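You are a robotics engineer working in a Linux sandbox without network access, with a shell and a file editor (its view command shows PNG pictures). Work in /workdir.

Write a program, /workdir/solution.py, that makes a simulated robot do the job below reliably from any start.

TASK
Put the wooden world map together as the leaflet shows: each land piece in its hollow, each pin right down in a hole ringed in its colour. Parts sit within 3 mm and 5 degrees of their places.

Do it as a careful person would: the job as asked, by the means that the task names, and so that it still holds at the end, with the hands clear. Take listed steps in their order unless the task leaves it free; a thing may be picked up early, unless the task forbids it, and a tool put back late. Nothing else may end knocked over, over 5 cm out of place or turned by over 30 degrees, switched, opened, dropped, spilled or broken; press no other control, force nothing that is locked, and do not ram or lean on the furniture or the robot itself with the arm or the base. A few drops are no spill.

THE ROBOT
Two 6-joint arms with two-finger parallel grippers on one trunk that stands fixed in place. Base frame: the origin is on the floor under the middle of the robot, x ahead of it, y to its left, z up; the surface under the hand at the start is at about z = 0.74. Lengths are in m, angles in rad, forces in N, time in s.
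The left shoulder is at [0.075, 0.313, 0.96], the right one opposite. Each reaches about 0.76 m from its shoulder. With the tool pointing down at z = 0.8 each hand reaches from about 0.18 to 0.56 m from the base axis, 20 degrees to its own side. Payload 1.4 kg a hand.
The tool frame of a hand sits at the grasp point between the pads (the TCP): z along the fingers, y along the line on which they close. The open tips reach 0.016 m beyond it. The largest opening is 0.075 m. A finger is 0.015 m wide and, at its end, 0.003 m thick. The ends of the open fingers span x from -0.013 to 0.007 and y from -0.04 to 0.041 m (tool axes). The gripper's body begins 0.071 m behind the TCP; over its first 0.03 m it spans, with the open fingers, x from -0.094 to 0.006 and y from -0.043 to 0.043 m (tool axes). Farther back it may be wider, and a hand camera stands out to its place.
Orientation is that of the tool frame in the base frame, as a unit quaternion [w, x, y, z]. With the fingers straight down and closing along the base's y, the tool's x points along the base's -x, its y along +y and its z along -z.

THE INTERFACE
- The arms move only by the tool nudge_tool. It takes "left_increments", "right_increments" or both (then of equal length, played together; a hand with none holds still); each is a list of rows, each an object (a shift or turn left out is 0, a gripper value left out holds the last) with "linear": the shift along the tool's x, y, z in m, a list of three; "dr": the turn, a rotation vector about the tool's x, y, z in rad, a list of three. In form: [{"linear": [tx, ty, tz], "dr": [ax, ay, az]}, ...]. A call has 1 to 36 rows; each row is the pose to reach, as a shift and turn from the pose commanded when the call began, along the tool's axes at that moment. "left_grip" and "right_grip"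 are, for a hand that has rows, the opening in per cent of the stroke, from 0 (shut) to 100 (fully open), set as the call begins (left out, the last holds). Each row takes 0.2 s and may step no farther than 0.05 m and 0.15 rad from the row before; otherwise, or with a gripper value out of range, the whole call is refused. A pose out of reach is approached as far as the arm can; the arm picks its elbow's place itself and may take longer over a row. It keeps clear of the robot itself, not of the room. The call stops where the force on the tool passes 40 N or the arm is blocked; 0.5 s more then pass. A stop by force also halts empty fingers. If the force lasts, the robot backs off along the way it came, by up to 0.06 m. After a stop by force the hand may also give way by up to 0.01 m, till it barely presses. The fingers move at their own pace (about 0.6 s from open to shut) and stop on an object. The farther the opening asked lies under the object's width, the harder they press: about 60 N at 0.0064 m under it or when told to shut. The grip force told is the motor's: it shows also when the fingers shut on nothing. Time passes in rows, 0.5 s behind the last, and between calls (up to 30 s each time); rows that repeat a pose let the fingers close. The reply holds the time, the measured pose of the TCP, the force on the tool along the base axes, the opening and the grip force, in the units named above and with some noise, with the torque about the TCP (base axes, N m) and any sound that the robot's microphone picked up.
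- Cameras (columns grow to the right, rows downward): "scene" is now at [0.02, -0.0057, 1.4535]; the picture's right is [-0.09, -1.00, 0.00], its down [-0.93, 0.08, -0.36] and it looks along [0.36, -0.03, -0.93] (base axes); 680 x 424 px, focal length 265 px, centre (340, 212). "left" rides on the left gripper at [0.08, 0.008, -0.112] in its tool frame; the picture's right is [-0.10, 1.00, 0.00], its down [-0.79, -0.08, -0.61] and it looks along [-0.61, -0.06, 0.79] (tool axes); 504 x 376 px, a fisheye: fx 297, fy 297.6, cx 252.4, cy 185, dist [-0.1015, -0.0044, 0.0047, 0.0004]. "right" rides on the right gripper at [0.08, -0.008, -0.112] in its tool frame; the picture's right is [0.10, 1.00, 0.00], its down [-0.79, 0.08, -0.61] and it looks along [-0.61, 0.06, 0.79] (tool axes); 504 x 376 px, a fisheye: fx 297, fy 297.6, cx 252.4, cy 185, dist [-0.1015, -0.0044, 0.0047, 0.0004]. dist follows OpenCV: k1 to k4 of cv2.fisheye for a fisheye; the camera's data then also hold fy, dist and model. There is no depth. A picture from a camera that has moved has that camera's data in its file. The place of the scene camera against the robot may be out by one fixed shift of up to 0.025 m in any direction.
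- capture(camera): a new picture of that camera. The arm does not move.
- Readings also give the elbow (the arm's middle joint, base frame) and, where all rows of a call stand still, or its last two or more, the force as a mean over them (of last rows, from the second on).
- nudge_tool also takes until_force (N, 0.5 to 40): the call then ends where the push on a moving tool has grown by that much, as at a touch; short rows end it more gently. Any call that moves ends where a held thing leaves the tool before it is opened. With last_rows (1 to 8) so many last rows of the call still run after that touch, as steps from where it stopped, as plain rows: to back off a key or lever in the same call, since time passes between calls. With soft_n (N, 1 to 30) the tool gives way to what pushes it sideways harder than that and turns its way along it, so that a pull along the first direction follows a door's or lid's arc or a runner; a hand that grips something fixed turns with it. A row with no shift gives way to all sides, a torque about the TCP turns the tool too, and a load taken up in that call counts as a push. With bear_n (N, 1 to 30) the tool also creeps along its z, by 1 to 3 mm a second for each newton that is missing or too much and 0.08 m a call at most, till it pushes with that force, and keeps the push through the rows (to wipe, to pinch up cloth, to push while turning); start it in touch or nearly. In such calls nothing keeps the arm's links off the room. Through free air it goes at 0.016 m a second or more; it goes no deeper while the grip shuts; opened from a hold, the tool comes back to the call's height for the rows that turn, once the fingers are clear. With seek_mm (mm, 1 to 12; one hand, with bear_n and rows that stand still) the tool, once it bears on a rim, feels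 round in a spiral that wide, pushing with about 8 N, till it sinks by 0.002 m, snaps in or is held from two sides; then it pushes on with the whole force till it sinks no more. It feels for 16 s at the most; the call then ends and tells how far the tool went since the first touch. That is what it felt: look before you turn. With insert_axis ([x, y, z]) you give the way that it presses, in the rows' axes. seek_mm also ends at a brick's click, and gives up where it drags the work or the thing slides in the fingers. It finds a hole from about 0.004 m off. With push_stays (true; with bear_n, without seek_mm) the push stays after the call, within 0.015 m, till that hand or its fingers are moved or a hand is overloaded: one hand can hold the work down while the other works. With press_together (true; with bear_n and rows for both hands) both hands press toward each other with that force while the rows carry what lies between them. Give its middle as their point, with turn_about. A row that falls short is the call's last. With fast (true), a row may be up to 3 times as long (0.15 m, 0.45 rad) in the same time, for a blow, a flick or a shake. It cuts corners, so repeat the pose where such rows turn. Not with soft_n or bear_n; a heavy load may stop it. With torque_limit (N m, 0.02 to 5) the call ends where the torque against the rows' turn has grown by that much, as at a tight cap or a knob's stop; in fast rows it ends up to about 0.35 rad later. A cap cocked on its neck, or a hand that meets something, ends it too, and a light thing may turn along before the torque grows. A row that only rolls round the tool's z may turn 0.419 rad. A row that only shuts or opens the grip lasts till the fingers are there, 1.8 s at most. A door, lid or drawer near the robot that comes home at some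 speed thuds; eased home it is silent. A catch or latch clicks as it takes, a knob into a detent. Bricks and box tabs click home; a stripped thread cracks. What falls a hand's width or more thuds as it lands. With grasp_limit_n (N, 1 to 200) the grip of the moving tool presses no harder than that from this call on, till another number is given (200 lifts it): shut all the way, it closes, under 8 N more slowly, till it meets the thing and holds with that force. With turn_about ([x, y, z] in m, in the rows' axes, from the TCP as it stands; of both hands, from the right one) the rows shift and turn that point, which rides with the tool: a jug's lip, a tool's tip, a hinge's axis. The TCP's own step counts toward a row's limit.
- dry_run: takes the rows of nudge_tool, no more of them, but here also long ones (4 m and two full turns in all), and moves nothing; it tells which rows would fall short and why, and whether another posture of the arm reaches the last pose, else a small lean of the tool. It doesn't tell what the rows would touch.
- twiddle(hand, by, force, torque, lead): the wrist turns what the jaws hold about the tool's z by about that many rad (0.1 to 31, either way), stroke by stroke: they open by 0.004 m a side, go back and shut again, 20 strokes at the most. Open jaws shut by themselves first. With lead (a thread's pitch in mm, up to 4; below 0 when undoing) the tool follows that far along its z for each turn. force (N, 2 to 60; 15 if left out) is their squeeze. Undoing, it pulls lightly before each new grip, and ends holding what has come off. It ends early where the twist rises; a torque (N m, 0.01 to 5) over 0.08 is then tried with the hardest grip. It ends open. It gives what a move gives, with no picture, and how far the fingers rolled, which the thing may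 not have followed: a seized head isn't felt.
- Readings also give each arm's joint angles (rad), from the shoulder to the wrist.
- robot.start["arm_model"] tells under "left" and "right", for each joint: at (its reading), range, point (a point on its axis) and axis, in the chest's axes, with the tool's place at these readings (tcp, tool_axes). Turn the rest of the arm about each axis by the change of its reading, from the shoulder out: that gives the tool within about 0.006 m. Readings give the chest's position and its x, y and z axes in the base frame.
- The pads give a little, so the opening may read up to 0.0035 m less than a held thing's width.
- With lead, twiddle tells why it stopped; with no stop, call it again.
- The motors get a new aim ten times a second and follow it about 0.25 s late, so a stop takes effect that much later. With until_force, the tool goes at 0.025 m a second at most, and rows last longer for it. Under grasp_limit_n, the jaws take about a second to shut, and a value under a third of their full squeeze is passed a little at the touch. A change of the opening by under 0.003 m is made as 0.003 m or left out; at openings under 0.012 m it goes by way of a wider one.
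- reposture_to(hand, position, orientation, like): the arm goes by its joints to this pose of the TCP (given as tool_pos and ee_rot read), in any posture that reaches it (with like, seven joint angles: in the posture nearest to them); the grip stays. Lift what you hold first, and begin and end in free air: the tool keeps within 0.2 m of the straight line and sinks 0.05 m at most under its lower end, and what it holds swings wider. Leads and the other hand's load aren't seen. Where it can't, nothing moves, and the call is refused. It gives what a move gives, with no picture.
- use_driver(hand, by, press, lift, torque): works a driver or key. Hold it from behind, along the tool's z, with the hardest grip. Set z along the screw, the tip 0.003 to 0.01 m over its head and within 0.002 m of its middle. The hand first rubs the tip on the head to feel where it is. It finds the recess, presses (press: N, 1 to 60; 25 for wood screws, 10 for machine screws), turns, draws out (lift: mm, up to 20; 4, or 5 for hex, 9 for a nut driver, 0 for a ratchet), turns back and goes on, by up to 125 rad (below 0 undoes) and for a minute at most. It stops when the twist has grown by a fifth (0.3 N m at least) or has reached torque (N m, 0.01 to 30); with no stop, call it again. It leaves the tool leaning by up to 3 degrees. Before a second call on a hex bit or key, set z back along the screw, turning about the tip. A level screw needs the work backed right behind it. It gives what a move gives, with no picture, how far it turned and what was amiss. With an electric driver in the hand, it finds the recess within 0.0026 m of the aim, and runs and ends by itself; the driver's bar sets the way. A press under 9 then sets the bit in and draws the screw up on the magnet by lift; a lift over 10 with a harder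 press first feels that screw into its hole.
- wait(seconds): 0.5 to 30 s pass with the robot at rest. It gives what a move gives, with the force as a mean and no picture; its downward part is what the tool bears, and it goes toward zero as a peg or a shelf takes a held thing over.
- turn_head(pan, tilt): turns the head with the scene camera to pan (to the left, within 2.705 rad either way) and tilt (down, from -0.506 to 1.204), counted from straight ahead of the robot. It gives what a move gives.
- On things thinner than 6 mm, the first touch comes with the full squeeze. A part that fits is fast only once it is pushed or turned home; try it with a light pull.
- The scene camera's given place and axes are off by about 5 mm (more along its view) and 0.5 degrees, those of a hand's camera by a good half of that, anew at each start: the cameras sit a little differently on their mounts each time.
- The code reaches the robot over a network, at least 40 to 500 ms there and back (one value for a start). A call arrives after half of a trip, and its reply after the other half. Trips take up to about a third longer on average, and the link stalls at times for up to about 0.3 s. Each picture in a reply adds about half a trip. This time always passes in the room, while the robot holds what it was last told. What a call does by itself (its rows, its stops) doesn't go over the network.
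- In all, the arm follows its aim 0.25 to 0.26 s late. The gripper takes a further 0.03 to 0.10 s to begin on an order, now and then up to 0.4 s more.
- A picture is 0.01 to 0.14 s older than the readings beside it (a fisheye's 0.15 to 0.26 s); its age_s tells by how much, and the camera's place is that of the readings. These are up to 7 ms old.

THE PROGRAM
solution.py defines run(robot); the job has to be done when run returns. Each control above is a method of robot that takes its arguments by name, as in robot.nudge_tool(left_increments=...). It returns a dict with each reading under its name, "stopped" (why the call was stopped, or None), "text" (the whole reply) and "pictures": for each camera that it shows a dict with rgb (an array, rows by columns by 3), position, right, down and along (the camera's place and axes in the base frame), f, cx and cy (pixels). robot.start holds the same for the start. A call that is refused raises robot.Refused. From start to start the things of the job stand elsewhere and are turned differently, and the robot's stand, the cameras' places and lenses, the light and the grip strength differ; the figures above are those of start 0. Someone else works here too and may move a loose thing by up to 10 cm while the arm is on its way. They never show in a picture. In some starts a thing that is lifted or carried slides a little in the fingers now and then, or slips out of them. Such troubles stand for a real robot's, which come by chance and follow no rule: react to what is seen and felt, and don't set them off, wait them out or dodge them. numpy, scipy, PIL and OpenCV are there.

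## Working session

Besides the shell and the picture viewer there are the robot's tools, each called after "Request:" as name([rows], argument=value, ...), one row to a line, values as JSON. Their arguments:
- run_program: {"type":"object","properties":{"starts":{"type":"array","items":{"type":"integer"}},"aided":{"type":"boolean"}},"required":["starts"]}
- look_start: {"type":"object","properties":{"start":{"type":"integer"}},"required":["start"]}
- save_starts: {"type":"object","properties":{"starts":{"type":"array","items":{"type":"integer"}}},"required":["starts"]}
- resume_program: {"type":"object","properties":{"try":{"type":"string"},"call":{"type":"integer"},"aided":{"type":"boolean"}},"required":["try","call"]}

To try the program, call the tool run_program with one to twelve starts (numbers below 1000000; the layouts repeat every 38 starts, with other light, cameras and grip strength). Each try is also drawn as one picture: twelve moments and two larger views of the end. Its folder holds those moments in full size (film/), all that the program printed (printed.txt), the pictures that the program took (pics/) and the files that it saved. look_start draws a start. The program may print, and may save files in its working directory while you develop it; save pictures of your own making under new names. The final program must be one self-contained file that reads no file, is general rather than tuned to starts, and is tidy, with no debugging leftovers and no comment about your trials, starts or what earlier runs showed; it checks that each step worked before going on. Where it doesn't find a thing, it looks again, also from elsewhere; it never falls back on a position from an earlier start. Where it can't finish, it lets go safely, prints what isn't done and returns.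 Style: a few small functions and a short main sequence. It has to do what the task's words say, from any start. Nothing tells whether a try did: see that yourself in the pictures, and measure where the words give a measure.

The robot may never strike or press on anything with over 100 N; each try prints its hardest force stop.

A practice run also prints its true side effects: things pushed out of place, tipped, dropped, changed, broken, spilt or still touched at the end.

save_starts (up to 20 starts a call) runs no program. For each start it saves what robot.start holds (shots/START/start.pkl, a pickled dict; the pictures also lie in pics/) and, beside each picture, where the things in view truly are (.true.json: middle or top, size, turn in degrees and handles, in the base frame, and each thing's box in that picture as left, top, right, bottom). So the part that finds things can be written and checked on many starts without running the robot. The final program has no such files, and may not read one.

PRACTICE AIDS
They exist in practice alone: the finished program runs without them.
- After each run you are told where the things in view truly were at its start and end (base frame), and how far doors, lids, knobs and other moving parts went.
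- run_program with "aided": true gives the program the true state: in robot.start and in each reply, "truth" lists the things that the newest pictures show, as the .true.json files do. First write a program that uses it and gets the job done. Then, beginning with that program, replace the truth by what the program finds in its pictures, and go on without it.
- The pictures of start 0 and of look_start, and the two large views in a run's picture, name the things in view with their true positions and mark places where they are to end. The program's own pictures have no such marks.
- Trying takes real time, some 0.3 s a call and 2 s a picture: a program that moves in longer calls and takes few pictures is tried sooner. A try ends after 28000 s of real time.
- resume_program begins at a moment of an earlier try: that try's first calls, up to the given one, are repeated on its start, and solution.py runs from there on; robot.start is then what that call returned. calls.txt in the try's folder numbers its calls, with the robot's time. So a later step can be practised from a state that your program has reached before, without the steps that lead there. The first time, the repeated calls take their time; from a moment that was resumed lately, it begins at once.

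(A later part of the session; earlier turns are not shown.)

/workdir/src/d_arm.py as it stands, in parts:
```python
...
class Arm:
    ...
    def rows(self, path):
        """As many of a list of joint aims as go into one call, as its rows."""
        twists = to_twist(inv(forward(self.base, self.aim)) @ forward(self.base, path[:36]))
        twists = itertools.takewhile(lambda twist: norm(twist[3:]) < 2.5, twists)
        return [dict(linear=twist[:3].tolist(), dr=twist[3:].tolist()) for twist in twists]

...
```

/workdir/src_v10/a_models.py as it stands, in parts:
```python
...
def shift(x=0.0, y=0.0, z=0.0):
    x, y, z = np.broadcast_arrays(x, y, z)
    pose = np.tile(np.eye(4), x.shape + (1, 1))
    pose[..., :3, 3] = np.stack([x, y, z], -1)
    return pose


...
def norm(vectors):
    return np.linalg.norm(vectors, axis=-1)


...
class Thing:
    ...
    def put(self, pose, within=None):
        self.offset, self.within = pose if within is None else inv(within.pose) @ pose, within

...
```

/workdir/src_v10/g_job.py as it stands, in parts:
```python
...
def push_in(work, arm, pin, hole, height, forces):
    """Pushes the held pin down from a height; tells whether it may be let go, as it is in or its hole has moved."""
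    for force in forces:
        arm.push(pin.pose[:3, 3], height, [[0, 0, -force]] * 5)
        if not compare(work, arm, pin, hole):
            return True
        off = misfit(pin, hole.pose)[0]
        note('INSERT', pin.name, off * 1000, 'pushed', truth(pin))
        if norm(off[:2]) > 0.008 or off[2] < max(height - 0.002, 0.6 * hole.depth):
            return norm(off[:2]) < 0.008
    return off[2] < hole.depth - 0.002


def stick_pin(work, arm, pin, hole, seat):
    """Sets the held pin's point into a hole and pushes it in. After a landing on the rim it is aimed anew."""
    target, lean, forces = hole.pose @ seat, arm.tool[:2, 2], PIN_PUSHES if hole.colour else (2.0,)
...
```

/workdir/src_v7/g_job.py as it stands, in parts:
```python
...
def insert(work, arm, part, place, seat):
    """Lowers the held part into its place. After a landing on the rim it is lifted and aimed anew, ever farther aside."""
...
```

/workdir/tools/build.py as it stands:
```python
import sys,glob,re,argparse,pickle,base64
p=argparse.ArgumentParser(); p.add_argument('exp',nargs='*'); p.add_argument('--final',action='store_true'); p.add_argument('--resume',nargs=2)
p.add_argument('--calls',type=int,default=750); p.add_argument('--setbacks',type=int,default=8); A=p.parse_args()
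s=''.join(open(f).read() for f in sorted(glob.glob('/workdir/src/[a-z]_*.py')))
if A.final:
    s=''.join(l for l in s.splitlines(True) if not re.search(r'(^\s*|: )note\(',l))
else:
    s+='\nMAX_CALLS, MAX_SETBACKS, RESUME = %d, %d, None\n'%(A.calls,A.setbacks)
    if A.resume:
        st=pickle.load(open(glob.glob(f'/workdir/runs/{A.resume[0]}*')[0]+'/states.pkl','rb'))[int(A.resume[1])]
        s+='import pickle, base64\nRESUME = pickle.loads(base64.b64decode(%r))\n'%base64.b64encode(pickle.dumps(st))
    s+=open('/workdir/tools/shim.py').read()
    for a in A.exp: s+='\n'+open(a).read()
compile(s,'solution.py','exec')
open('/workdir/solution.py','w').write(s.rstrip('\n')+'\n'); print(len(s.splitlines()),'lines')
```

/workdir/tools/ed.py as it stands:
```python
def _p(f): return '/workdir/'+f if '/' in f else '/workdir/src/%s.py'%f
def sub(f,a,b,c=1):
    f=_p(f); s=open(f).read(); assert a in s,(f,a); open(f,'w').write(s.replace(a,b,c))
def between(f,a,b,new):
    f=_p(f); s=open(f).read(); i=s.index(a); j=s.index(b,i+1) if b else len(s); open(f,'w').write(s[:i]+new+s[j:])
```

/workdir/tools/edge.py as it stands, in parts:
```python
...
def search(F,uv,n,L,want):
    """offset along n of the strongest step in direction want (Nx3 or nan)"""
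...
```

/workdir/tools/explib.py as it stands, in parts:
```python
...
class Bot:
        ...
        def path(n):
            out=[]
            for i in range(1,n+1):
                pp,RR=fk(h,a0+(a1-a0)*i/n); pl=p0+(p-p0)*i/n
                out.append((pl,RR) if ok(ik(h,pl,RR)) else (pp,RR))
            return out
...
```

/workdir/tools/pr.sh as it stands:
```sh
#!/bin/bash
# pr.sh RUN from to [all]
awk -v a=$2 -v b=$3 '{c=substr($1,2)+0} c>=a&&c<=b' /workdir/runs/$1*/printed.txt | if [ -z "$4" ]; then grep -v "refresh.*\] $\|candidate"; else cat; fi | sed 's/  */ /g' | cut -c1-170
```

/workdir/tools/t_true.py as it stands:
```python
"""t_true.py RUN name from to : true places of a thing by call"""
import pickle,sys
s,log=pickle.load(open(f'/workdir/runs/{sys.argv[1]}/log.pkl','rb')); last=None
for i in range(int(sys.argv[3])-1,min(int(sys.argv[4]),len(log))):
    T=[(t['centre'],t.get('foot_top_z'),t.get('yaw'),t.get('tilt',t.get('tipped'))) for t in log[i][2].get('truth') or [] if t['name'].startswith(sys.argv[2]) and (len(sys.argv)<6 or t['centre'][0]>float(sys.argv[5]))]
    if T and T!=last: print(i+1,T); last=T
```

```bash
cd /workdir && nproc; tail -22 tools/t_mock.py | cut -c1-200; for r in $(ls runs | grep "^03[125]_"); do echo $r; done | xargs -P 4 -I{} sh -c 'python tools/t_mock.py {} > /tmp/mock_{}.txt 2>&1'; for f in /tmp/mock_03*.txt; do echo -n "${f:10:12} "; tail -1 $f | cut -c1-110; done
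```

```text
2
for t,(o,k) in zip(things,st['things']): t.offset,t.within=o,places[k]
for a,d in zip(w.arms,st['arms']): vars(a).update(d); r.pose[a.name]=forward(a.base,a.aim); r.width[a.name]=a.opening
vars(w).update(st['work']); w.unparked=[w.arms[k] for k in st['unparked']]
class V:
    def __init__(s,a): s.pose=a.tool@a.mount
Arm.look=lambda a:V(a)
Workplace.refresh=lambda *a,**k:True
Workplace.recognise=lambda *a,**k:True
Workplace.count_pins=lambda *a,**k:True
_shut=lib.shut_on
def shut(arm,part,width): W[0]=width; _shut(arm,part,width); W[0]=0
lib.shut_on=shut
lib.measure=lambda *a:np.zeros(3)
_push=lib.push_in
lib.push_in=lambda *a:_push(*a) or True
_td=Arm.touch_down
def td(a,tool): _td(a,tool); a.go([a.joints_for(tool)],0.01)
Arm.touch_down=td
lib.ft=lambda a:0
lib.note=lambda *a:print(*a) if a[0] in ('SETBACK','RESYNC') or len(sys.argv)>2 else None
lib.Workplace=lambda robot:w; lib.get_bearings=lambda w:True
lib.run(r); print(r.calls,r.t)
031_start345 291 959.4000000000007
031_start350 328 1081.2000000000007
031_start362 327 1016.4000000000003
031_start363 295 992.4000000000009
031_start365 308 1024.0000000000011
031_start369 413 1248.4000000000017
031_start373 291 894.0000000000008
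031_start374 287 949.8000000000006
031_start375 295 904.0000000000009
031_start377 AttributeError: 'Mock' object has no attribute 'turn_head'
031_start378 300 946.0000000000008
031_start379 286 927.0000000000013
032_start390 291 959.400000000001
032_start391 309 1012.8000000000015
032_start392 311 1064.0000000000005
032_start394 291 967.6000000000008
032_start396 281 880.2000000000011
032_start398 351 1153.2000000000005
032_start399 302 1007.6000000000014
032_start403 307 1016.0000000000015
032_start404 303 938.0000000000013
032_start405 317 1047.2000000000007
032_start406 360 1121.2000000000014
032_start417 286 926.400000000001
035_start495 298 1010.2000000000006
035_start497 305 988.8000000000006
035_start502 326 1080.200000000001
035_start514 329 1020.6000000000005
035_start515 294 990.8000000000009
035_start521 413 1246.400000000002
035_start522 297 983.8000000000012
035_start523 283 870.0000000000011
035_start524 313 1049.200000000001
035_start525 291 895.2000000000006
035_start526 284 901.0000000000005
035_start528 AttributeError: 'Mock' object has no attribute 'turn_head'
```

```bash
cd /workdir && bash tools/pr.sh 035_start495 480 530 | grep -v "survey\| travel\| at " | cut -c1-150 | head -24; echo; bash tools/pr.sh 035_start514 515 545 | grep -v "survey\| travel\| at " | cut -c1-150 | head -20
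```

```text
 [480 p152 t1084] refresh blue pin 0.39 [ 0.74 0.64 -0.69 -0.44 0.39 0. ] LOW
 [480 p152 t1084] INSERT blue pin [-1.99 -0.22 9.22] pushed T[0.428, -0.013] [0.768, 0.798] t0
 [483 p152 t1091] plan blue pin right to hole in North America [ 0.42 -0.01] cost 0.45 hold 0 lean 0.14 leeway 0.0
 [493 p153 t1121] PUSHED 1 [ 1.11 17.67 -11.18 7.57 -2.82 1.28] [ 0.1 -0.2 4. ] 33
 [497 p154 t1128] refresh blue pin 0.00 [-0.17 -0.15 0. 0.36 -0.39 0.01] LOW
 [497 p154 t1128] refresh blue pin UNSEEN
 [497 p154 t1128] refresh blue pin 0.02 [-0.02 -0.02 -0. 0.07 -0.07 0. ] LOW
 [497 p154 t1128] refresh blue pin UNSEEN
 [499 p155 t1132] refresh blue pin 0.06 [ 0. -0.03 0. 0.07 0.01 0. ] LOW
 [499 p155 t1132] refresh blue pin UNSEEN
 [499 p155 t1132] refresh blue pin 0.00 [ 0. 0. 0. -0. 0. 0.] LOW
 [499 p155 t1132] refresh blue pin UNSEEN
 [503 p157 t1139] refresh blue pin 0.00 [ 0.05 0.06 -0. -0.13 0.12 -0. ] LOW
 [503 p157 t1139] refresh blue pin UNSEEN
 [503 p157 t1139] refresh blue pin 0.00 [ 0.12 0.13 0. -0.54 0.51 -0.01] LOW
 [503 p157 t1139] refresh blue pin UNSEEN
 [505 p158 t1143] refresh blue pin 0.00 [ 0. -0.01 0. 0.03 0.01 0. ] LOW
 [505 p158 t1143] refresh blue pin UNSEEN
 [505 p158 t1143] refresh blue pin 0.00 [ 0. 0. 0. -0. -0. 0.] LOW
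 [505 p158 t1143] refresh blue pin UNSEEN
 [507 p159 t1149] refresh blue pin 0.02 [ 0.02 -0. 0. 0.01 0.04 -0. ] LOW
 [507 p159 t1149] refresh blue pin UNSEEN
 [507 p159 t1149] refresh blue pin 0.00 [ 0. 0. 0. -0. 0. -0.] LOW
 [507 p159 t1149] refresh blue pin UNSEEN

 [517 p164 t1064] INSERT yellow pin [-1.45 0.53 11.17] [15.53 3.12 -8.23] [-1.2 -0.4 0.8] T[0.579, 0.239] [0.756, 0.787] t1
 [519 p164 t1066] PUSHED 1 [ -2.44 19.24 0.95 -13.94 2.59 -3.97] [-0.2 -0.5 1.6] 8
 [521 p165 t1068] INSERT yellow pin [-0.26 0.82 10.01] pushed T[0.58, 0.239] [0.755, 0.785] t1
 [524 p166 t1073] INSERT yellow pin [ 3.51 1.68 12.7 ] [10.42 2.02 -2.91] [-3.8 -0.5 3. ] T[0.583, 0.24] [0.758, 0.788] t1
 [527 p167 t1079] INSERT yellow pin [-3.17 0.67 12.66] [13.15 6.3 -1. ] [-0.1 -0.1 1.3] T[0.576, 0.239] [0.758, 0.788] t1
 [530 p168 t1084] INSERT yellow pin [ 0.39 1.24 10.11] [13.05 13.19 1.18] [0.4 0.2 0.3] T[0.58, 0.239] [0.755, 0.786] t1
 [532 p168 t1087] PUSHED 1 [ 1.92 17.28 0.13 -13.48 0.79 -4.38] [-7.3 -2.7 2.8] 8
 [534 p169 t1088] INSERT yellow pin [0.29 1.31 7.42] pushed T[0.58, 0.239] [0.753, 0.783] t1
 [539 p170 t1100] refresh yellow pin 0.00 [ 0. 0. 0. -0. 0. 0.] LOW
 [539 p170 t1100] refresh yellow pin 0.00 [ 0. 0. 0. -0. 0. 0.] LOW
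 [539 p170 t1100] refresh yellow pin UNSEEN
 [539 p170 t1100] refresh yellow pin 0.06 [ 0.05 -0.02 2.2 0.09 0.21 0. ] LOW
 [539 p170 t1100] refresh yellow pin 0.11 [ 0.59 -0.01 -0.06 28.85 118.76 -0.08] LOW
 [539 p170 t1100] refresh yellow pin UNSEEN
 [541 p171 t1104] refresh yellow pin 0.00 [ 0. 0. 0. -0. -0. -0.] LOW
 [541 p171 t1104] refresh yellow pin 0.00 [ 0. 0. 0. -0. -0. -0.] LOW
 [541 p171 t1104] refresh yellow pin UNSEEN
 [541 p171 t1104] refresh yellow pin 0.00 [ 0. 0. 0. -0. -0. -0.] LOW
 [541 p171 t1104] refresh yellow pin 0.00 [ 0. 0. 0. -0. -0. -0.] LOW
 [541 p171 t1104] refresh yellow pin UNSEEN
```

```bash
cd /workdir && grep -l SETBACK /tmp/mock_03*.txt; head -3 /tmp/mock_031_start377.txt /tmp/mock_035_start528.txt | cut -c1-150;  grep -h "in \(bring\|locate\|places_to_look\)" /tmp/mock_031_start377.txt; bash tools/pr.sh 035_start495 462 480 | grep -v "survey\| travel\| at " | cut -c1-150 | head -24; echo; bash tools/pr.sh 035_start514 470 516 | grep -v "survey\| travel\| at " | cut -c1-150 | head -20;  python tools/t_true.py 035_start495 blue 470 497 0.4 | cut -c1-130; python tools/t_true.py 035_start514 yellow 532 540 0.5 | cut -c1-130
```

```text
==> /tmp/mock_031_start377.txt <==
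Traceback (most recent call last):
  File "/workdir/tools/t_mock.py", line 52, in <module>
    lib.run(r); print(r.calls,r.t)

==> /tmp/mock_035_start528.txt <==
Traceback (most recent call last):
  File "/workdir/tools/t_mock.py", line 52, in <module>
    lib.run(r); print(r.calls,r.t)
  File "/workdir/src/g_job.py", line 261, in bring
  File "/workdir/src/f_work.py", line 304, in locate
  File "/workdir/src/f_work.py", line 273, in places_to_look
 [467 p148 t1060] INSERT blue pin [ 0.54 1.01 14.99] [-9.22 1.89 -0.97] [0.1 0.3 0.1] T[0.43, -0.013] [0.775, 0.805] t0

 [470 p150 t985] streaks [2.67 7.02]
 [470 p150 t985] plan yellow pin left to hole in pin holder [0.57 0.25] cost 3.59 hold 17 lean 0.78 leeway 0.0
 [475 p151 t995] felt 0.7
 [481 p152 t1004] width 12.0 10.5
 [486 p154 t1014] INSERT yellow pin [-0.92 0.41 12.81] [-3.24 7.5 4.84] [0.7 1.3 0.6] T[0.577, 0.237] [0.758, 0.788] t1
 [488 p155 t1017] INSERT yellow pin [ 0.16 0.62 10.03] [-1.66 6.43 1.47] [-1.4 -0.3 0. ] T[0.578, 0.237] [0.755, 0.785] t1
 [491 p156 t1023] INSERT yellow pin [ 0.15 1.72 10.94] [ 3.04 6.08 -0.94] [-0.3 -0.1 0.4] T[0.578, 0.239] [0.756, 0.786] t1
 [494 p157 t1028] INSERT yellow pin [ 0.26 1.83 11.37] [5. 7.87 2.27] [-0.5 -0.5 0.1] T[0.579, 0.239] [0.756, 0.787] t1
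 [497 p158 t1034] INSERT yellow pin [ 2.22 1.59 12.9 ] [3.54 2.32 3.93] [-1.8 -0.9 1.5] T[0.58, 0.239] [0.758, 0.788] t1
 [500 p159 t1040] INSERT yellow pin [-1.36 1.51 10.95] [2.51 3.85 2.36] [-0.4 0.3 0.2] T[0.577, 0.239] [0.756, 0.786] t1
 [502 p159 t1042] PUSHED 1 [ -1.32 8.92 22.05 -30.27 6.86 -2.78] [-2.6 -0.2 2.8] 8
 [504 p160 t1044] INSERT yellow pin [ 1.42 1.53 12.72] pushed T[0.581, 0.239] [0.758, 0.788] t1
 [507 p161 t1049] INSERT yellow pin [ 0.19 1.38 11.21] [ 6.36 4.07 -0.96] [-1.6 0. 0.2] T[0.579, 0.239] [0.756, 0.786] t1
 [509 p161 t1052] PUSHED 1 [ -0.31 14.19 9.64 -20.57 5.32 -3.29] [-2. 0.1 3. ] 8
 [511 p162 t1053] INSERT yellow pin [ 0.2 1.03 10.29] pushed T[0.581, 0.239] [0.755, 0.785] t1
 [514 p163 t1058] INSERT yellow pin [-2.53 0.21 12.75] [ 8.89 0.41 -15.69] [ 1.6 -0.5 0.9] T[0.578, 0.238] [0.758, 0.788] t1
470 [([0.429, -0.013, 0.788], [0.773, 0.803], -87.0, 1)]
471 [([0.428, -0.012, 0.783], [0.768, 0.798], -87.0, 1)]
474 [([0.428, -0.012, 0.783], [0.768, 0.798], -87.0, 0)]
475 [([0.428, -0.013, 0.783], [0.768, 0.798], -87.0, 0)]
482 [([0.43, -0.014, 0.783], [0.767, 0.799], -87.0, 11)]
483 [([0.449, 0.019, 0.774], [0.766, 0.782], -24.0, 90)]
532 [([0.58, 0.239, 0.768], [0.753, 0.783], 25.0, 1)]
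536 [([0.548, 0.142, 0.747], [0.74, 0.754], -68.0, 93)]
537 [([0.548, 0.143, 0.746], [0.74, 0.752], -17.0, 90)]
```

```bash
cd /workdir && cat > tools/t_push.py <<'EOF'
import sys,re,glob,numpy as np
rim=[];ent=[];rows=[]
for run in sorted(sum([glob.glob('/workdir/runs/%s*'%p) for p in sys.argv[1:]],[])):
    board=False; seq=[]
    for l in open(run+'/printed.txt',errors='ignore'):
        m=re.search(r'plan \w+ pin \w+ to (.*?) \[',l)
        if m:
            if seq: rows.append((run[-12:],seq))
            board='holder' not in m[1] and 'spot' not in m[1]; seq=[]
        m=re.search(r'\[(\d+) p.*INSERT \w+ pin \[(.*?)\](.*)T\[.*?\] \[(\S+),',l)
        if m and board: seq.append((int(m[1]),float(m[2].split()[2]),'pushed' in m[3],round((float(m[4])-0.756)*1000)))
print(len(rows),'insertions')
for r,seq in rows:
    for c,z,p,t in seq[1:]:
        if not p: (rim if t>=12 else ent).append((z,t))
    if seq[-1][1]>7.2 or any(p and t>=12 for c,z,p,t in seq): print(r,seq[0][0],' '.join('%s%.1f(%d)'%('P'*p,z,t) for c,z,p,t in seq))
print('rim',len(rim),np.percentile([z for z,t in rim if t==12],[0,2,10,50,90,100]))
for k in range(5,12):
    Z=[z for z,t in ent if t==k]
    if Z: print(k,len(Z),np.percentile(Z,[0,10,50,90,100]).round(1))
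print('attempts',np.bincount([sum(not p for c,z,p,t in s[1:]) for r,s in rows]))
EOF
python tools/t_push.py 031 032 035 036
```

```text
274 insertions
035_start495 467 15.0(19) 10.0(12) 9.9(12) P9.9(12) P9.2(12)
035_start502 542 18.9(22) 9.2(12) P9.2(12) P9.2(12)
035_start528 371 20.3(20)
rim 67 [ 6.62    9.4644 11.048  11.74   12.222  17.    ]
5 5 [ 4.7  4.8  5.5  8.4 10.1]
6 33 [4.  5.5 6.  6.5 7. ]
7 66 [5.7 6.2 6.9 7.6 8.4]
8 108 [4.7 7.2 8.  8.6 9.3]
9 58 [7.7 8.  8.6 9.  9.3]
11 4 [ 7.6  8.6 10.9 11.  11.1]
attempts [  1 224  39   3   5   2]
```

```bash
cd /workdir && sed "s/board='holder' not in m\[1\] and 'spot' not in m\[1\]/board='holder' in m[1]/; s/if seq\[-1\]\[1\]>7.2 or/if 1 or/" tools/t_push.py > /tmp/tp.py && python /tmp/tp.py 029 030 031 032 035 036 037 | cut -c1-160 | head -32; python tools/t_push.py 026 027 028 029 030 | grep -v "^[0-9]* [0-9]* \[" | cut -c1-200;  bash tools/pr.sh 035_start502 536 575 | grep -v "survey\| travel\| at " | cut -c1-150 | head -24
```

```text
27 insertions
029_start321 356 16.9(4) 2.9(-10)
029_start321 457 15.6(3) 2.9(-10)
029_start331 362 17.2(7) 0.3(-10)
029_start331 419 17.9(8) -0.4(-10)
029_start331 504 17.2(7) 0.5(-10)
029_start331 589 15.9(6) 11.8(2) 16.4(6) 11.8(2) 16.5(6) 11.8(2) 18.0(8) 11.9(2) 11.6(2) 18.6(9) 11.6(2) 15.9(6) 11.7(2) 11.8(2) 15.8(6) 11.8(2) 16.6(7) 0.0(-10
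029_start331 785 18.1(6) 1.8(-10)
029_start331 825 17.1(7) 1.5(-10)
031_start350 457 18.2(8) 5.5(-5) P0.2(-10)
031_start362 420 21.9(10) 5.8(-8) P2.0(-10)
031_start362 508 20.7(11) 11.6(2) 11.5(2) 11.4(2) 12.4(2) 8.8(-2) P1.0(-10)
031_start369 397 18.8(9) 6.0(-4) P0.2(-10)
031_start369 466 18.7(9) 6.1(-4) P0.2(-10)
031_start369 624 17.6(7) 5.2(-5) P0.0(-10)
032_start404 482 17.7(7) 11.9(2) 6.3(-4) P0.2(-10)
032_start406 582 16.1(6) 5.8(-4) P0.5(-10)
035_start495 537 17.1(6) 6.6(-5) P1.3(-10)
035_start502 517 18.5(9) 7.0(-3) P-0.1(-10)
035_start514 389 18.1(6) 8.0(-4) P11.6(0) 8.8(-3) P9.8(-2)
035_start514 486 12.8(2) 10.0(-1) 10.9(0) 11.4(0) 12.9(2) 10.9(0) P12.7(2) 11.2(0) P10.3(-1) 12.8(2) 11.2(0) P10.0(-1) 12.7(2) 12.7(2) 10.1(-1) P7.4(-3)
035_start514 588 17.9(7) 5.6(-5) P0.5(-10)
035_start521 308 17.7(8) 11.9(2) 6.0(-4) P0.1(-10)
035_start521 371 17.7(8) 5.8(-5) P1.4(-9)
035_start521 458 14.2(5) 6.1(-4) P-0.6(-10)
035_start521 550 13.6(4) 8.2(-1) P-0.3(-10)
036_start528 22 16.2(6) 11.7(2) 10.9(1) 11.2(1) 12.3(1) 12.5(2) 11.9(2) P12.2(2) 12.5(2) 11.8(2) P0.9(-10)
037_start514 45 17.5(7) 5.2(-5) P1.0(-10)
77 insertions
027_start246 257 13.6(13) 6.9(7) 11.2(11) 16.4(16) 22.9(22) 28.2(27) 30.9(30) 36.0(35) 36.6(35) 38.8(37) 40.9(39) 39.2(38) 41.5(40) 40.7(39) 40.1(39)
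027_start246 349 15.4(13) 14.3(12) 14.8(12) 14.8(12) 10.3(7) 8.1(5)
027_start293 644 18.3(19) 8.8(9) 79.5(78) 74.6(77) 74.7(75) 74.2(75) 73.8(74) 74.6(74) 75.4(75) 72.8(74) 75.2(75) 73.4(73) 74.7(74) 73.9(74) 73.4(74) 75.5(75)
029_start340 387 21.2(21) 8.8(9)
rim 60 [ 6.12    8.5172 10.77   11.68   13.572  14.82  ]
attempts [ 0  1 59 10  0  3  0  0  1  0  0  0  0  0  1  1  0  0  0  0  0  0  0  0
  0  0  1]
 [536 p170 t1249] width 12.0 10.6
 [542 p173 t1260] refresh blue pin 0.33 [ 0.04 -0.09 -0.06 0.06 0.02 0. ] LOW
 [542 p173 t1260] INSERT blue pin [ 0.32 -0.39 18.87] [-5.93 0.67 3.19] [-1. 1.7 0.6] T[0.401, 0.009] [0.778, 0.808] t0
 [544 p174 t1264] INSERT blue pin [ 1.26 -0.89 9.25] [-5.9 -0.12 2.11] [ 0.9 -1. 7.9] T[0.401, 0.008] [0.768, 0.798] t0
 [546 p174 t1269] PUSHED 1 [ 3.64 47.04 10.58 -29.35 -19.04 -1.06] [-2.9 1.7 6.9] 17
 [548 p175 t1271] refresh blue pin 0.36 [-0.07 0.3 0.05 -0.08 -0. 0. ] LOW
 [548 p175 t1271] INSERT blue pin [ 0.77 -0.73 9.19] pushed T[0.401, 0.009] [0.768, 0.798] t1
 [550 p175 t1276] PUSHED 1 [ -0.74 46.48 20.13 -35.28 -16.3 -0.6 ] [-0.9 2.4 6.6] 20
 [552 p176 t1278] refresh blue pin 0.22 [-0.2 0.53 0.19 0.04 0.02 0. ] LOW
 [552 p176 t1278] refresh blue pin UNSEEN
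 [552 p176 t1278] INSERT blue pin [0.05 0.01 9.24] pushed T[0.4, 0.009] [0.768, 0.798] t1
 [555 p176 t1285] plan blue pin right to hole in North America [0.4 0.01] cost 0.46 hold 0 lean 0.15 leeway 0.0
 [564 p177 t1314] PUSHED 1 [-2.7 40.71 10.59 6.26 -1.46 2.75] [-0.8 -1.9 6.6] 33
 [570 p178 t1336] CHECK blue pin [-0.13 0.13 -1.26] proud 0.2 T[0.4, 0.012] [0.756, 0.786] t0
 [570 p178 t1336] BRING red pin hole in North America cpu 33
 [570 p178 t1336] plan red pin left to hole in North America [0.4 0.04] cost 0.18 hold 0 lean 0.01 leeway 0.0Traceback (most recent call last):
  File "/tmp/tp.py", line 17, in <module>
    print('rim',len(rim),np.percentile([z for z,t in rim if t==12],[0,2,10,50,90,100]))
                         ~~~~~~~~~~~~~^^^^^^^^^^^^^^^^^^^^^^^^^^^^^^^^^^^^^^^^^^^^^^^^
    return _quantile_unchecked(
        a, q, axis, out, overwrite_input, method, keepdims, weights)
    return _ureduce(a,
                    func=_quantile_ureduce_func,
    ...<5 lines>...
                    overwrite_input=overwrite_input,
                    method=method)
    r = func(a, **kwargs)
    result = _quantile(arr,
                       quantiles=q,
    ...<2 lines>...
                       out=out,
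                       weights=wgt)
    slices_having_nans = np.isnan(arr[-1, ...])
                                  ~~~^^^^^^^^^
IndexError: index -1 is out of bounds for axis 0 with size 0
```

```bash
cd /workdir && python - <<'EOF'
import sys; sys.path.insert(0,'tools')
from ed import *
sub('g_job','''    """Pushes the held pin down from a height; tells whether it may be let go, as it is in or its hole has moved."""
''','''    """Pushes the held pin down from a height; tells whether it may be let go, as it is in or its hole has moved.

    If it doesn't sink, it stands on the rim, and the rim's height tells how far from the camera it truly is.
    """
''')
sub('g_job','''            return norm(off[:2]) < 0.008
    return off[2] < hole.depth - 0.002
''','''            return norm(off[:2]) < 0.008
    sunk, ray = hole.depth - off[2], (pin.pose - arm.tool @ arm.mount)[:3, 3]
    if abs(sunk) < 0.004:
        pin.put(shift(*sunk * ray * ray[2] / (ray @ ray)) @ pin.pose, arm)
    return sunk > 0.004
''')
EOF
bash tools/pr.sh 035_start497 236 262 | grep -v "survey\| travel\| at " | cut -c1-150 | head -12; grep -a -B3 -A3 "RESYNC\|stopped" runs/035_start497/printed.txt | grep -v refresh | sed 's/  */ /g' | cut -c1-150 | head -12; echo; bash tools/pr.sh 035_start502 112 146 | grep "INSERT" | cut -c1-150 | sed 's/North America//' | head -15
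```

```text
 [237 p92 t480] INSERT Asia [-1.09 0.53 7.59] [-0.33 -1.01 -2.89] [-0.3 0. -0.7] T[0.416, -0.276] [0.762, 0.794] t0
 [239 p93 t483] INSERT Asia [1.17 0.71 4.22] [ 2.32 0.77 -2.65] [1.3 0. 4.8] T[0.418, -0.276] [0.758, 0.791] t0
 [241 p94 t488] INSERT Asia [ 0.7 -0.05 2.58] [ 32.2 -13.88 6.15] [-0.6 -0.5 3.9] T[0.417, -0.276] [0.754, 0.792] t2
 [246 p95 t496] CHECK Asia [ 0.83 -0.06 1.96] app 2.0 top 4.6 T[0.417, -0.276] [0.753, 0.792] t3
 [248 p96 t500] CHECK Asia [ 0.58 -0.56 2.23] app 1.7 top 5.0 T[0.417, -0.276] [0.753, 0.792] t3
 [252 p98 t506] CHECK Asia [ 0.71 -0.05 2.04] app 2.0 top 4.7 T[0.417, -0.276] [0.753, 0.792] t3
 [254 p99 t510] CHECK Asia [ 0.56 -0.61 2.24] app 1.7 top 4.9 T[0.417, -0.276] [0.753, 0.792] t3
 [256 p100 t516] CHECK Asia [ 0.98 -0.62 1.61] app 2.0 top 4.5 T[0.417, -0.276] [0.753, 0.792] t3
 [256 p100 t516] SETBACK the Asia doesn't sit right
 [260 p101 t524] plan Asia right to hollow [ 0.42 -0.28] cost 0.16 hold 108 lean 0.04 leeway 0.0
 [551 p178 t1147] INSERT red pin [0.51 0.34 9.21] [ 1.94 -1.08 -7.31] [-1. -1. 7.7] T[0.411, -0.017] [0.765, 0.795] t1
 [553] STOPPED stopped in row 15 (left hand): the force on the tool passed its limit at 40 N (the readings are from after the stop); the commanded pos
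 [554 p179 t1151] INSERT red pin [-0.07 -0. -1.93] pushed T[0.411, -0.016] [0.756, 0.786] t1
 [557 p179 t1157] RESYNC 15.9 True
 [559 p179 t1159] plan red pin right to hole in North America [ 0.42 -0.02] cost 0.44 hold 0 lean 0.14 leeway 0.0

 [118 p45 t296] INSERT  [-2.53 -1.1 7.73] [16.89 12.2 -8.53] [ 4.2 -3.4 -1.1] T[0.4, 0.04] [0.759, 0.792] t0
 [120 p46 t300] INSERT  [ 0.58 -2.49 7.22] [19.74 12.06 -3.58] [-0.7 -0.1 3.4] T[0.403, 0.039] [0.759, 0.791] t0
 [122 p47 t304] INSERT  [-2.54 1.55 7.56] [14.84 18.96 0.75] [ 2.9 -3.6 5.3] T[0.4, 0.042] [0.759, 0.791] t0
 [124 p48 t308] INSERT  [ 1.9 -0.88 6.19] [10.18 0.39 -2.15] [-0.4 -0.8 5.3] T[0.404, 0.04] [0.759, 0.791] t0
 [126 p49 t313] INSERT  [-0.21 -0.4 4.99] [20.39 63.98 0.13] [ 0.2 -2.2 5.6] T[0.402, 0.041] [0.754, 0.794] t3
 [128 p50 t317] INSERT  [-0.02 1.1 6.96] [20.97 7.88 2.05] [-0.8 -0.2 4.7] T[0.402, 0.043] [0.759, 0.791] t0
 [130 p51 t322] INSERT  [0.86 0.64 7.23] [22.58 11.93 -0.16] [-0.6 -1.2 6.1] T[0.403, 0.043] [0.759, 0.791] t0
 [132 p52 t326] INSERT  [-1.13 1.95 6.91] [23.25 7.79 1.01] [ 0. -0.1 7.1] T[0.401, 0.044] [0.759, 0.791] t0
 [134 p53 t331] INSERT  [1.81 0.69 7.45] [24.94 12.08 5.49] [-0.3 -0.4 3.7] T[0.404, 0.042] [0.759, 0.792] t0
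 [136 p54 t335] INSERT  [0.75 0.21 7.04] [22.73 10.67 -0.61] [-0.1 0.8 5.2] T[0.403, 0.043] [0.759, 0.791] t0
 [138 p55 t339] INSERT  [-1.23 1.6 7.04] [22.2 9.18 0.45] [-0.6 0.1 6.3] T[0.401, 0.044] [0.759, 0.791] t0
 [140 p56 t344] INSERT  [ 2.72 -0.27 6.77] [12.47 16.43 7.34] [0.4 0.3 4.6] T[0.405, 0.041] [0.759, 0.791] t0
 [142 p57 t348] INSERT  [-0.28 0.15 6.18] [28.63 18.97 -0.23] [-0.7 0.4 3.6] T[0.402, 0.042] [0.757, 0.792] t1
 [144 p58 t353] INSERT  [-0.87 -0.99 2.45] [28.01 13.69 -4.75] [-0.6 0.3 0.9] T[0.401, 0.041] [0.754, 0.787] t0
 [146 p59 t357] INSERT  [-0.87 -0.77 2.12] [20.63 10.39 -3.9 ] [-0.6 -0.2 3.5] T[0.402, 0.041] [0.754, 0.786] t0
```

```bash
cd /workdir && rm -rf src_v10 && cp -r src src_v10 && python tools/t_mock.py 035_start514 | tail -2 && python tools/build.py --calls 1200 --setbacks 8
```

```text
The map is complete.
329 1020.6000000000005
1817 lines
```

Request:
run_program(starts=[540,552,559,566,550,558,556,544,543,555,557,567], aided=true)

```text
start 540: the program ran to its end; ended at 1303 s after 582 calls; force stops 0; side effects: none; picture: runs/038_start540/film.png
truly, at the start (base frame, m): map board middle [0.38, -0.101, 0.749], turned -83.0 degrees; north america piece middle [0.227, 0.218, 0.756], turned -71.0 degrees; south america piece middle [0.355, 0.431, 0.747], turned 122.0 degrees; greenland piece middle [0.364, 0.212, 0.747], turned 115.0 degrees; africa piece middle [0.435, -0.41, 0.756], turned 77.0 degrees; europe piece middle [0.482, -0.523, 0.747], turned -88.0 degrees; asia piece middle [0.298, -0.5, 0.756], turned -81.0 degrees; australia piece middle [0.577, -0.445, 0.747], turned 12.0 degrees; blue map pin middle [0.358, 0.287, 0.746], turned 3.0 degrees; green map pin middle [0.54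, 0.242, 0.761], turned -85.0 degrees; red map pin middle [0.543, 0.206, 0.761], turned -85.0 degrees; yellow map pin middle [0.545, 0.17, 0.761], turned -85.0 degrees; blue map pin middle [0.572, 0.281, 0.761], turned -85.0 degrees; green map pin middle [0.575, 0.245, 0.761], turned -85.0 degrees; red map pin middle [0.578, 0.209, 0.761], turned -85.0 degrees; map leaflet middle [0.705, -0.138, 0.873], turned -93.0 degrees
truly, at the end (base frame, m): map board middle [0.38, -0.101, 0.749], turned -83.0 degrees; north america piece middle [0.402, 0.042, 0.77], turned -83.0 degrees; south america piece middle [0.32, -0.033, 0.761], turned -83.0 degrees; greenland piece middle [0.454, -0.031, 0.761], turned -82.0 degrees; africa piece middle [0.364, -0.116, 0.77], turned -83.0 degrees; europe piece middle [0.44, -0.116, 0.761], turned -82.0 degrees; asia piece middle [0.436, -0.215, 0.77], turned -82.0 degrees; australia piece middle [0.344, -0.258, 0.761], turned -83.0 degrees; blue map pin middle [0.4, 0.012, 0.771], turned 128.0 degrees; green map pin middle [0.333, -0.031, 0.771], turned -42.0 degrees; red map pin middle [0.398, 0.043, 0.771], turned -23.0 degrees; yellow map pin middle [0.34, -0.13, 0.771], turned -123.0 degrees; blue map pin middle [0.345, -0.259, 0.771], turned -142.0 degrees; green map pin middle [0.422, -0.22, 0.771], turned -132.0 degrees; yellow map pin middle [0.411, -0.182, 0.771], turned -123.0 degrees
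                                                                                                                                                                                                                                                                                                                                                                                                                                                                                                                                                                                                                                                                                                                                                                                                                                                                                                                                                                                                                                                                                                                                                                                                                                                                                                                                                                                                                                                                                                                                                                                                                                                                                                                                                                                                                                                                                                                                                                                                                                                                                                                                                                                                                                                                                                                                                                                                                                                                                                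                                                       
real 2559 s, cpu 36 s, setbacks 1 undone []

start 552: the program ran to its end; ended at 1459 s after 675 calls; force stops 0; side effects: none; picture: runs/038_start552/film.png
truly, at the start (base frame, m): map board middle [0.396, 0.017, 0.749], turned -91.0 degrees; north america piece middle [0.223, 0.339, 0.756], turned -86.0 degrees; south america piece middle [0.34, 0.5, 0.747], turned -22.0 degrees; greenland piece middle [0.327, 0.336, 0.747], turned -83.0 degrees; africa piece middle [0.502, -0.275, 0.756], turned -78.0 degrees; europe piece middle [0.526, -0.447, 0.747], turned 111.0 degrees; asia piece middle [0.294, -0.371, 0.756], turned -89.0 degrees; australia piece middle [0.643, -0.367, 0.747], turned -100.0 degrees; blue map pin middle [0.564, 0.346, 0.761], turned -84.0 degrees; green map pin middle [0.567, 0.31, 0.761], turned -84.0 degrees; red map pin middle [0.571, 0.274, 0.761], turned -84.0 degrees; yellow map pin middle [0.429, 0.311, 0.746], turned -148.0 degrees; blue map pin middle [0.6, 0.349, 0.761], turned -84.0 degrees; green map pin middle [0.603, 0.313, 0.761], turned -84.0 degrees; red map pin middle [0.607, 0.278, 0.761], turned -84.0 degrees; yellow map pin middle [0.412, 0.375, 0.746], turned -18.0 degrees
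truly, at the end (base frame, m): map board middle [0.397, 0.017, 0.749], turned -91.0 degrees; north america piece middle [0.438, 0.154, 0.77], turned -91.0 degrees; south america piece middle [0.348, 0.093, 0.761], turned -91.0 degrees; greenland piece middle [0.481, 0.075, 0.761], turned -91.0 degrees; africa piece middle [0.378, 0.005, 0.77], turned -91.0 degrees; europe piece middle [0.455, -0.007, 0.761], turned -91.0 degrees; asia piece middle [0.436, -0.103, 0.77], turned -91.0 degrees; australia piece middle [0.337, -0.133, 0.761], turned -91.0 degrees; blue map pin middle [0.433, 0.124, 0.771], turned -30.0 degrees; green map pin middle [0.36, 0.092, 0.771], turned -41.0 degrees; red map pin middle [0.435, 0.156, 0.771], turned -10.0 degrees; yellow map pin middle [0.416, -0.067, 0.771], turned -22.0 degrees; blue map pin middle [0.338, -0.133, 0.771], turned -150.0 degrees; green map pin middle [0.421, -0.106, 0.771], turned -141.0 degrees; red map pin middle [0.456, -0.021, 0.771], turned -121.0 degrees; yellow map pin middle [0.353, -0.006, 0.771], turned -103.0 degrees
                                                                                                                                                                                                                                                                                                                                                                                                                                                                                                                                                                                                                                                                                                                                                                                                                                                                                                                                                                                                                                                                                                                                                                                                                                                                                                                                                   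                                                                                                                                                                                                                                                                                                                                                                                                                                                                                                                                                                                                                                                                                                                                                                                                                                                                                                                                                                                                                                                                                                                                                                                                    
real 2766 s, cpu 62 s, setbacks 0 undone []

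start 559: the program ran to its end; ended at 1651 s after 792 calls; force stops 0; side effects: none; picture: runs/038_start559/film.png
truly, at the start (base frame, m): map board middle [0.363, -0.16, 0.749], turned -84.0 degrees; north america piece middle [0.239, 0.196, 0.756], turned -81.0 degrees; south america piece middle [0.267, 0.332, 0.747], turned 103.0 degrees; greenland piece middle [0.378, 0.19, 0.747], turned -77.0 degrees; africa piece middle [0.437, -0.468, 0.756], turned -114.0 degrees; europe piece middle [0.517, -0.667, 0.747], turned 43.0 degrees; asia piece middle [0.29, -0.522, 0.756], turned -90.0 degrees; australia piece middle [0.55, -0.43, 0.747], turned -72.0 degrees; blue map pin middle [0.462, 0.252, 0.761], turned -85.0 degrees; green map pin middle [0.465, 0.216, 0.761], turned -85.0 degrees; red map pin middle [0.468, 0.18, 0.761], turned -85.0 degrees; yellow map pin middle [0.525, 0.059, 0.746], turned -42.0 degrees; blue map pin middle [0.498, 0.255, 0.761], turned -85.0 degrees; green map pin middle [0.501, 0.219, 0.761], turned -85.0 degrees; red map pin middle [0.504, 0.183, 0.761], turned -85.0 degrees; pin holder middle [0.485, 0.2, 0.749], turned -85.0 degrees
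truly, at the end (base frame, m): map board middle [0.362, -0.16, 0.749], turned -84.0 degrees; north america piece middle [0.388, -0.018, 0.77], turned -84.0 degrees; south america piece middle [0.305, -0.089, 0.761], turned -84.0 degrees; greenland piece middle [0.439, -0.092, 0.761], turned -85.0 degrees; africa piece middle [0.345, -0.174, 0.77], turned -84.0 degrees; europe piece middle [0.422, -0.177, 0.761], turned -84.0 degrees; asia piece middle [0.415, -0.274, 0.77], turned -84.0 degrees; australia piece middle [0.321, -0.315, 0.761], turned -84.0 degrees; green map pin middle [0.317, -0.088, 0.771], turned -177.0 degrees; red map pin middle [0.384, -0.017, 0.771], turned -104.0 degrees; yellow map pin middle [0.321, -0.187, 0.771], turned 49.0 degrees; blue map pin middle [0.322, -0.316, 0.771], turned -94.0 degrees; green map pin middle [0.4, -0.278, 0.771], turned -135.0 degrees; yellow map pin middle [0.391, -0.24, 0.771], turned -176.0 degrees
                                                                                                                                                                                                                                                                                                                                                                                                                                                                                                                                                                                                                                                                                                                                                                                                                                                                                                                                                                                                                                                                                                                                                                                                                                                                                                                                                                                                                                                                                  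                                                                                                                                                                                                                                                                                                                                                                                                                                                                                                                                                                                                                                                                                                                                                                                                                                                                                                                                                                                                                                                                     
real 3273 s, cpu 62 s, setbacks 4 undone []

start 566: the program ran to its end; ended at 1613 s after 698 calls; force stops 0; side effects: none; picture: runs/038_start566/film.png
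truly, at the start (base frame, m): map board middle [0.44, -0.128, 0.749], turned -91.0 degrees; north america piece middle [0.357, 0.211, 0.756], turned -88.0 degrees; south america piece middle [0.484, 0.324, 0.747], turned -3.0 degrees; greenland piece middle [0.49, 0.222, 0.747], turned 103.0 degrees; africa piece middle [0.422, -0.429, 0.756], turned -84.0 degrees; europe piece middle [0.39, -0.593, 0.747], turned 177.0 degrees; asia piece middle [0.273, -0.516, 0.756], turned -93.0 degrees; australia piece middle [0.485, -0.547, 0.747], turned -167.0 degrees; blue map pin middle [0.593, 0.246, 0.761], turned -96.0 degrees; green map pin middle [0.589, 0.21, 0.761], turned -96.0 degrees; red map pin middle [0.585, 0.174, 0.761], turned -96.0 degrees; yellow map pin middle [0.581, 0.138, 0.761], turned -96.0 degrees; blue map pin middle [0.629, 0.242, 0.761], turned -96.0 degrees; green map pin middle [0.625, 0.206, 0.761], turned -96.0 degrees; red map pin middle [0.621, 0.17, 0.761], turned -96.0 degrees; yellow map pin middle [0.691, 0.172, 0.746], turned -89.0 degrees
truly, at the end (base frame, m): map board middle [0.44, -0.128, 0.749], turned -91.0 degrees; north america piece middle [0.483, 0.009, 0.77], turned -91.0 degrees; south america piece middle [0.392, -0.052, 0.761], turned -91.0 degrees; greenland piece middle [0.525, -0.071, 0.761], turned -91.0 degrees; africa piece middle [0.421, -0.141, 0.77], turned -91.0 degrees; europe piece middle [0.498, -0.153, 0.761], turned -92.0 degrees; asia piece middle [0.477, -0.249, 0.77], turned -92.0 degrees; australia piece middle [0.381, -0.278, 0.761], turned -92.0 degrees; blue map pin middle [0.382, -0.278, 0.771], turned -152.0 degrees; green map pin middle [0.463, -0.251, 0.771], turned -141.0 degrees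; red map pin middle [0.499, -0.167, 0.771], turned -131.0 degrees; yellow map pin middle [0.458, -0.212, 0.771], turned -132.0 degrees; blue map pin middle [0.478, -0.021, 0.771], turned -132.0 degrees; green map pin middle [0.405, -0.052, 0.771], turned -142.0 degrees; red map pin middle [0.48, 0.01, 0.771], turned -111.0 degrees; yellow map pin middle [0.396, -0.152, 0.771], turned -107.0 degrees
                                                                                                                                                                                                                                                                                                                                                                                                                                                                                                                                                                                                                                                                                                                                                                                                                                                                                                                                                                                                                                                                                                                                                                                                                                                                                                                                                                                                                                                                                                                                                                                                                                                                                                                                                                                                                                                                                                                                                                                                                                                                             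                                                                                                                                                                                                                                                                                                                                                                                                                                                                          
real 3195 s, cpu 51 s, setbacks 1 undone []

start 550: the program ran to its end; ended at 1307 s after 595 calls; force stops 0; side effects: none; picture: runs/038_start550/film.png
truly, at the start (base frame, m): map board middle [0.323, -0.134, 0.749], turned 84.0 degrees; north america piece middle [0.235, 0.252, 0.756], turned -84.0 degrees; south america piece middle [0.364, 0.336, 0.747], turned -24.0 degrees; greenland piece middle [0.336, 0.155, 0.747], turned -59.0 degrees; africa piece middle [0.346, -0.429, 0.756], turned -95.0 degrees; europe piece middle [0.397, -0.536, 0.747], turned -99.0 degrees; asia piece middle [0.172, -0.521, 0.756], turned -93.0 degrees; australia piece middle [0.542, -0.438, 0.747], turned -15.0 degrees; blue map pin middle [0.48, 0.26, 0.761], turned -94.0 degrees; green map pin middle [0.478, 0.224, 0.761], turned -94.0 degrees; red map pin middle [0.475, 0.188, 0.761], turned -94.0 degrees; yellow map pin middle [0.473, 0.152, 0.761], turned -94.0 degrees; blue map pin middle [0.516, 0.258, 0.761], turned -94.0 degrees; green map pin middle [0.514, 0.222, 0.761], turned -94.0 degrees; red map pin middle [0.511, 0.186, 0.761], turned -94.0 degrees; yellow map pin middle [0.508, 0.15, 0.761], turned -94.0 degrees
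truly, at the end (base frame, m): map board middle [0.323, -0.134, 0.749], turned 84.0 degrees; north america piece middle [0.269, -0.267, 0.77], turned 84.0 degrees; south america piece middle [0.366, -0.214, 0.761], turned 84.0 degrees; greenland piece middle [0.235, -0.185, 0.761], turned 84.0 degrees; africa piece middle [0.342, -0.123, 0.77], turned 84.0 degrees; europe piece middle [0.268, -0.107, 0.761], turned 84.0 degrees; asia piece middle [0.294, -0.011, 0.77], turned 84.0 degrees; australia piece middle [0.395, 0.01, 0.761], turned 84.0 degrees; blue map pin middle [0.277, -0.238, 0.771], turned -156.0 degrees; green map pin middle [0.353, -0.213, 0.771], turned -145.0 degrees; red map pin middle [0.272, -0.269, 0.771], turned -156.0 degrees; yellow map pin middle [0.369, -0.114, 0.771], turned -26.0 degrees; blue map pin middle [0.394, 0.011, 0.771], turned -125.0 degrees; green map pin middle [0.309, -0.01, 0.771], turned -136.0 degrees; red map pin middle [0.268, -0.092, 0.771], turned -146.0 degrees; yellow map pin middle [0.311, -0.049, 0.771], turned -116.0 degrees
                                                                                                                                                                                                                                                                                                                                                                                                                                                                                                                                                                                                                                                                                                                                                                                                                                                                                                                                                                                                                                                                                                                                                                                                                                                                                                                                                   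                                                                                                                                                                                                                                                                                                                                                                                                                                                                                                                                                                                                                                                                                                                                                                                                                                                                                                                                                                                                                                                                                                                                                                                                    
real 2480 s, cpu 33 s, setbacks 0 undone []

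start 558: the program ran to its end; ended at 1348 s after 626 calls; force stops 0; side effects: none; picture: runs/038_start558/film.png
truly, at the start (base frame, m): map board middle [0.312, -0.169, 0.749], turned -89.0 degrees; north america piece middle [0.204, 0.166, 0.756], turned -83.0 degrees; south america piece middle [0.225, 0.302, 0.747], turned 68.0 degrees; greenland piece middle [0.429, 0.116, 0.747], turned -82.0 degrees; africa piece middle [0.389, -0.469, 0.756], turned -90.0 degrees; europe piece middle [0.402, -0.616, 0.747], turned -35.0 degrees; asia piece middle [0.221, -0.523, 0.756], turned -96.0 degrees; australia piece middle [0.511, -0.443, 0.747], turned 175.0 degrees; blue map pin middle [0.393, 0.183, 0.746], turned 57.0 degrees; green map pin middle [0.5, 0.205, 0.761], turned -75.0 degrees; red map pin middle [0.51, 0.171, 0.761], turned -75.0 degrees; yellow map pin middle [0.519, 0.136, 0.761], turned -75.0 degrees; blue map pin middle [0.526, 0.25, 0.761], turned -75.0 degrees; green map pin middle [0.535, 0.215, 0.761], turned -75.0 degrees; red map pin middle [0.545, 0.18, 0.761], turned -75.0 degrees; yellow map pin middle [0.554, 0.145, 0.761], turned -75.0 degrees
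truly, at the end (base frame, m): map board middle [0.312, -0.169, 0.749], turned -89.0 degrees; north america piece middle [0.349, -0.031, 0.77], turned -89.0 degrees; south america piece middle [0.26, -0.095, 0.761], turned -89.0 degrees; greenland piece middle [0.394, -0.108, 0.761], turned -88.0 degrees; africa piece middle [0.293, -0.182, 0.77], turned -89.0 degrees; europe piece middle [0.37, -0.19, 0.761], turned -90.0 degrees; asia piece middle [0.354, -0.289, 0.77], turned -89.0 degrees; australia piece middle [0.258, -0.321, 0.761], turned -89.0 degrees; blue map pin middle [0.345, -0.061, 0.771], turned -5.0 degrees; green map pin middle [0.273, -0.094, 0.771], turned -160.0 degrees; red map pin middle [0.346, -0.029, 0.771], turned -149.0 degrees; yellow map pin middle [0.268, -0.193, 0.771], turned -119.0 degrees; blue map pin middle [0.259, -0.321, 0.771], turned -150.0 degrees; green map pin middle [0.339, -0.292, 0.771], turned -129.0 degrees; red map pin middle [0.371, -0.205, 0.771], turned -121.0 degrees; yellow map pin middle [0.333, -0.253, 0.771], turned -119.0 degrees
                                                                                                                                                                                                                                                                                                                                                                                                                                                                                                                                                                                                                                                                                                                                                                                                                                                                                                                                                                                                                                                                                                                                                                                                                                                                                                                                           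                                                                                                                                                                                                                                                                                                                                                                                                                                                                                                                                                                                                                                                                                                                                                                                                                                                                                                                                                                                                                                                                                                                                                                                                            
real 2863 s, cpu 42 s, setbacks 0 undone []

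start 556: the program ran to its end; ended at 1481 s after 581 calls; force stops 0; side effects: none; picture: runs/038_start556/film.png
truly, at the start (base frame, m): map board middle [0.428, 0.043, 0.749], turned -85.0 degrees; north america piece middle [0.298, 0.351, 0.756], turned -70.0 degrees; south america piece middle [0.557, 0.54, 0.747], turned -115.0 degrees; greenland piece middle [0.445, 0.32, 0.747], turned -152.0 degrees; africa piece middle [0.553, -0.269, 0.756], turned -78.0 degrees; europe piece middle [0.529, -0.376, 0.747], turned -179.0 degrees; asia piece middle [0.369, -0.366, 0.756], turned -97.0 degrees; australia piece middle [0.635, -0.059, 0.747], turned -30.0 degrees; blue map pin middle [0.443, 0.377, 0.746], turned 174.0 degrees; green map pin middle [0.561, 0.354, 0.761], turned -88.0 degrees; red map pin middle [0.562, 0.318, 0.761], turned -88.0 degrees; yellow map pin middle [0.564, 0.282, 0.761], turned -88.0 degrees; blue map pin middle [0.596, 0.391, 0.761], turned -88.0 degrees; green map pin middle [0.597, 0.355, 0.761], turned -88.0 degrees; red map pin middle [0.598, 0.319, 0.761], turned -88.0 degrees; yellow map pin middle [0.599, 0.283, 0.761], turned -88.0 degrees
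truly, at the end (base frame, m): map board middle [0.428, 0.043, 0.749], turned -85.0 degrees; north america piece middle [0.457, 0.185, 0.77], turned -86.0 degrees; south america piece middle [0.372, 0.114, 0.761], turned -86.0 degrees; greenland piece middle [0.506, 0.109, 0.761], turned -85.0 degrees; africa piece middle [0.411, 0.029, 0.77], turned -85.0 degrees; europe piece middle [0.488, 0.026, 0.761], turned -85.0 degrees; asia piece middle [0.478, -0.072, 0.77], turned -86.0 degrees; australia piece middle [0.385, -0.111, 0.761], turned -86.0 degrees; blue map pin middle [0.454, 0.154, 0.771], turned 154.0 degrees; green map pin middle [0.384, 0.115, 0.771], turned -36.0 degrees; red map pin middle [0.453, 0.186, 0.771], turned -15.0 degrees; yellow map pin middle [0.387, 0.016, 0.771], turned -35.0 degrees; blue map pin middle [0.386, -0.111, 0.771], turned -147.0 degrees; green map pin middle [0.463, -0.077, 0.771], turned -135.0 degrees; red map pin middle [0.491, 0.012, 0.771], turned -125.0 degrees; yellow map pin middle [0.454, -0.038, 0.771], turned -125.0 degrees
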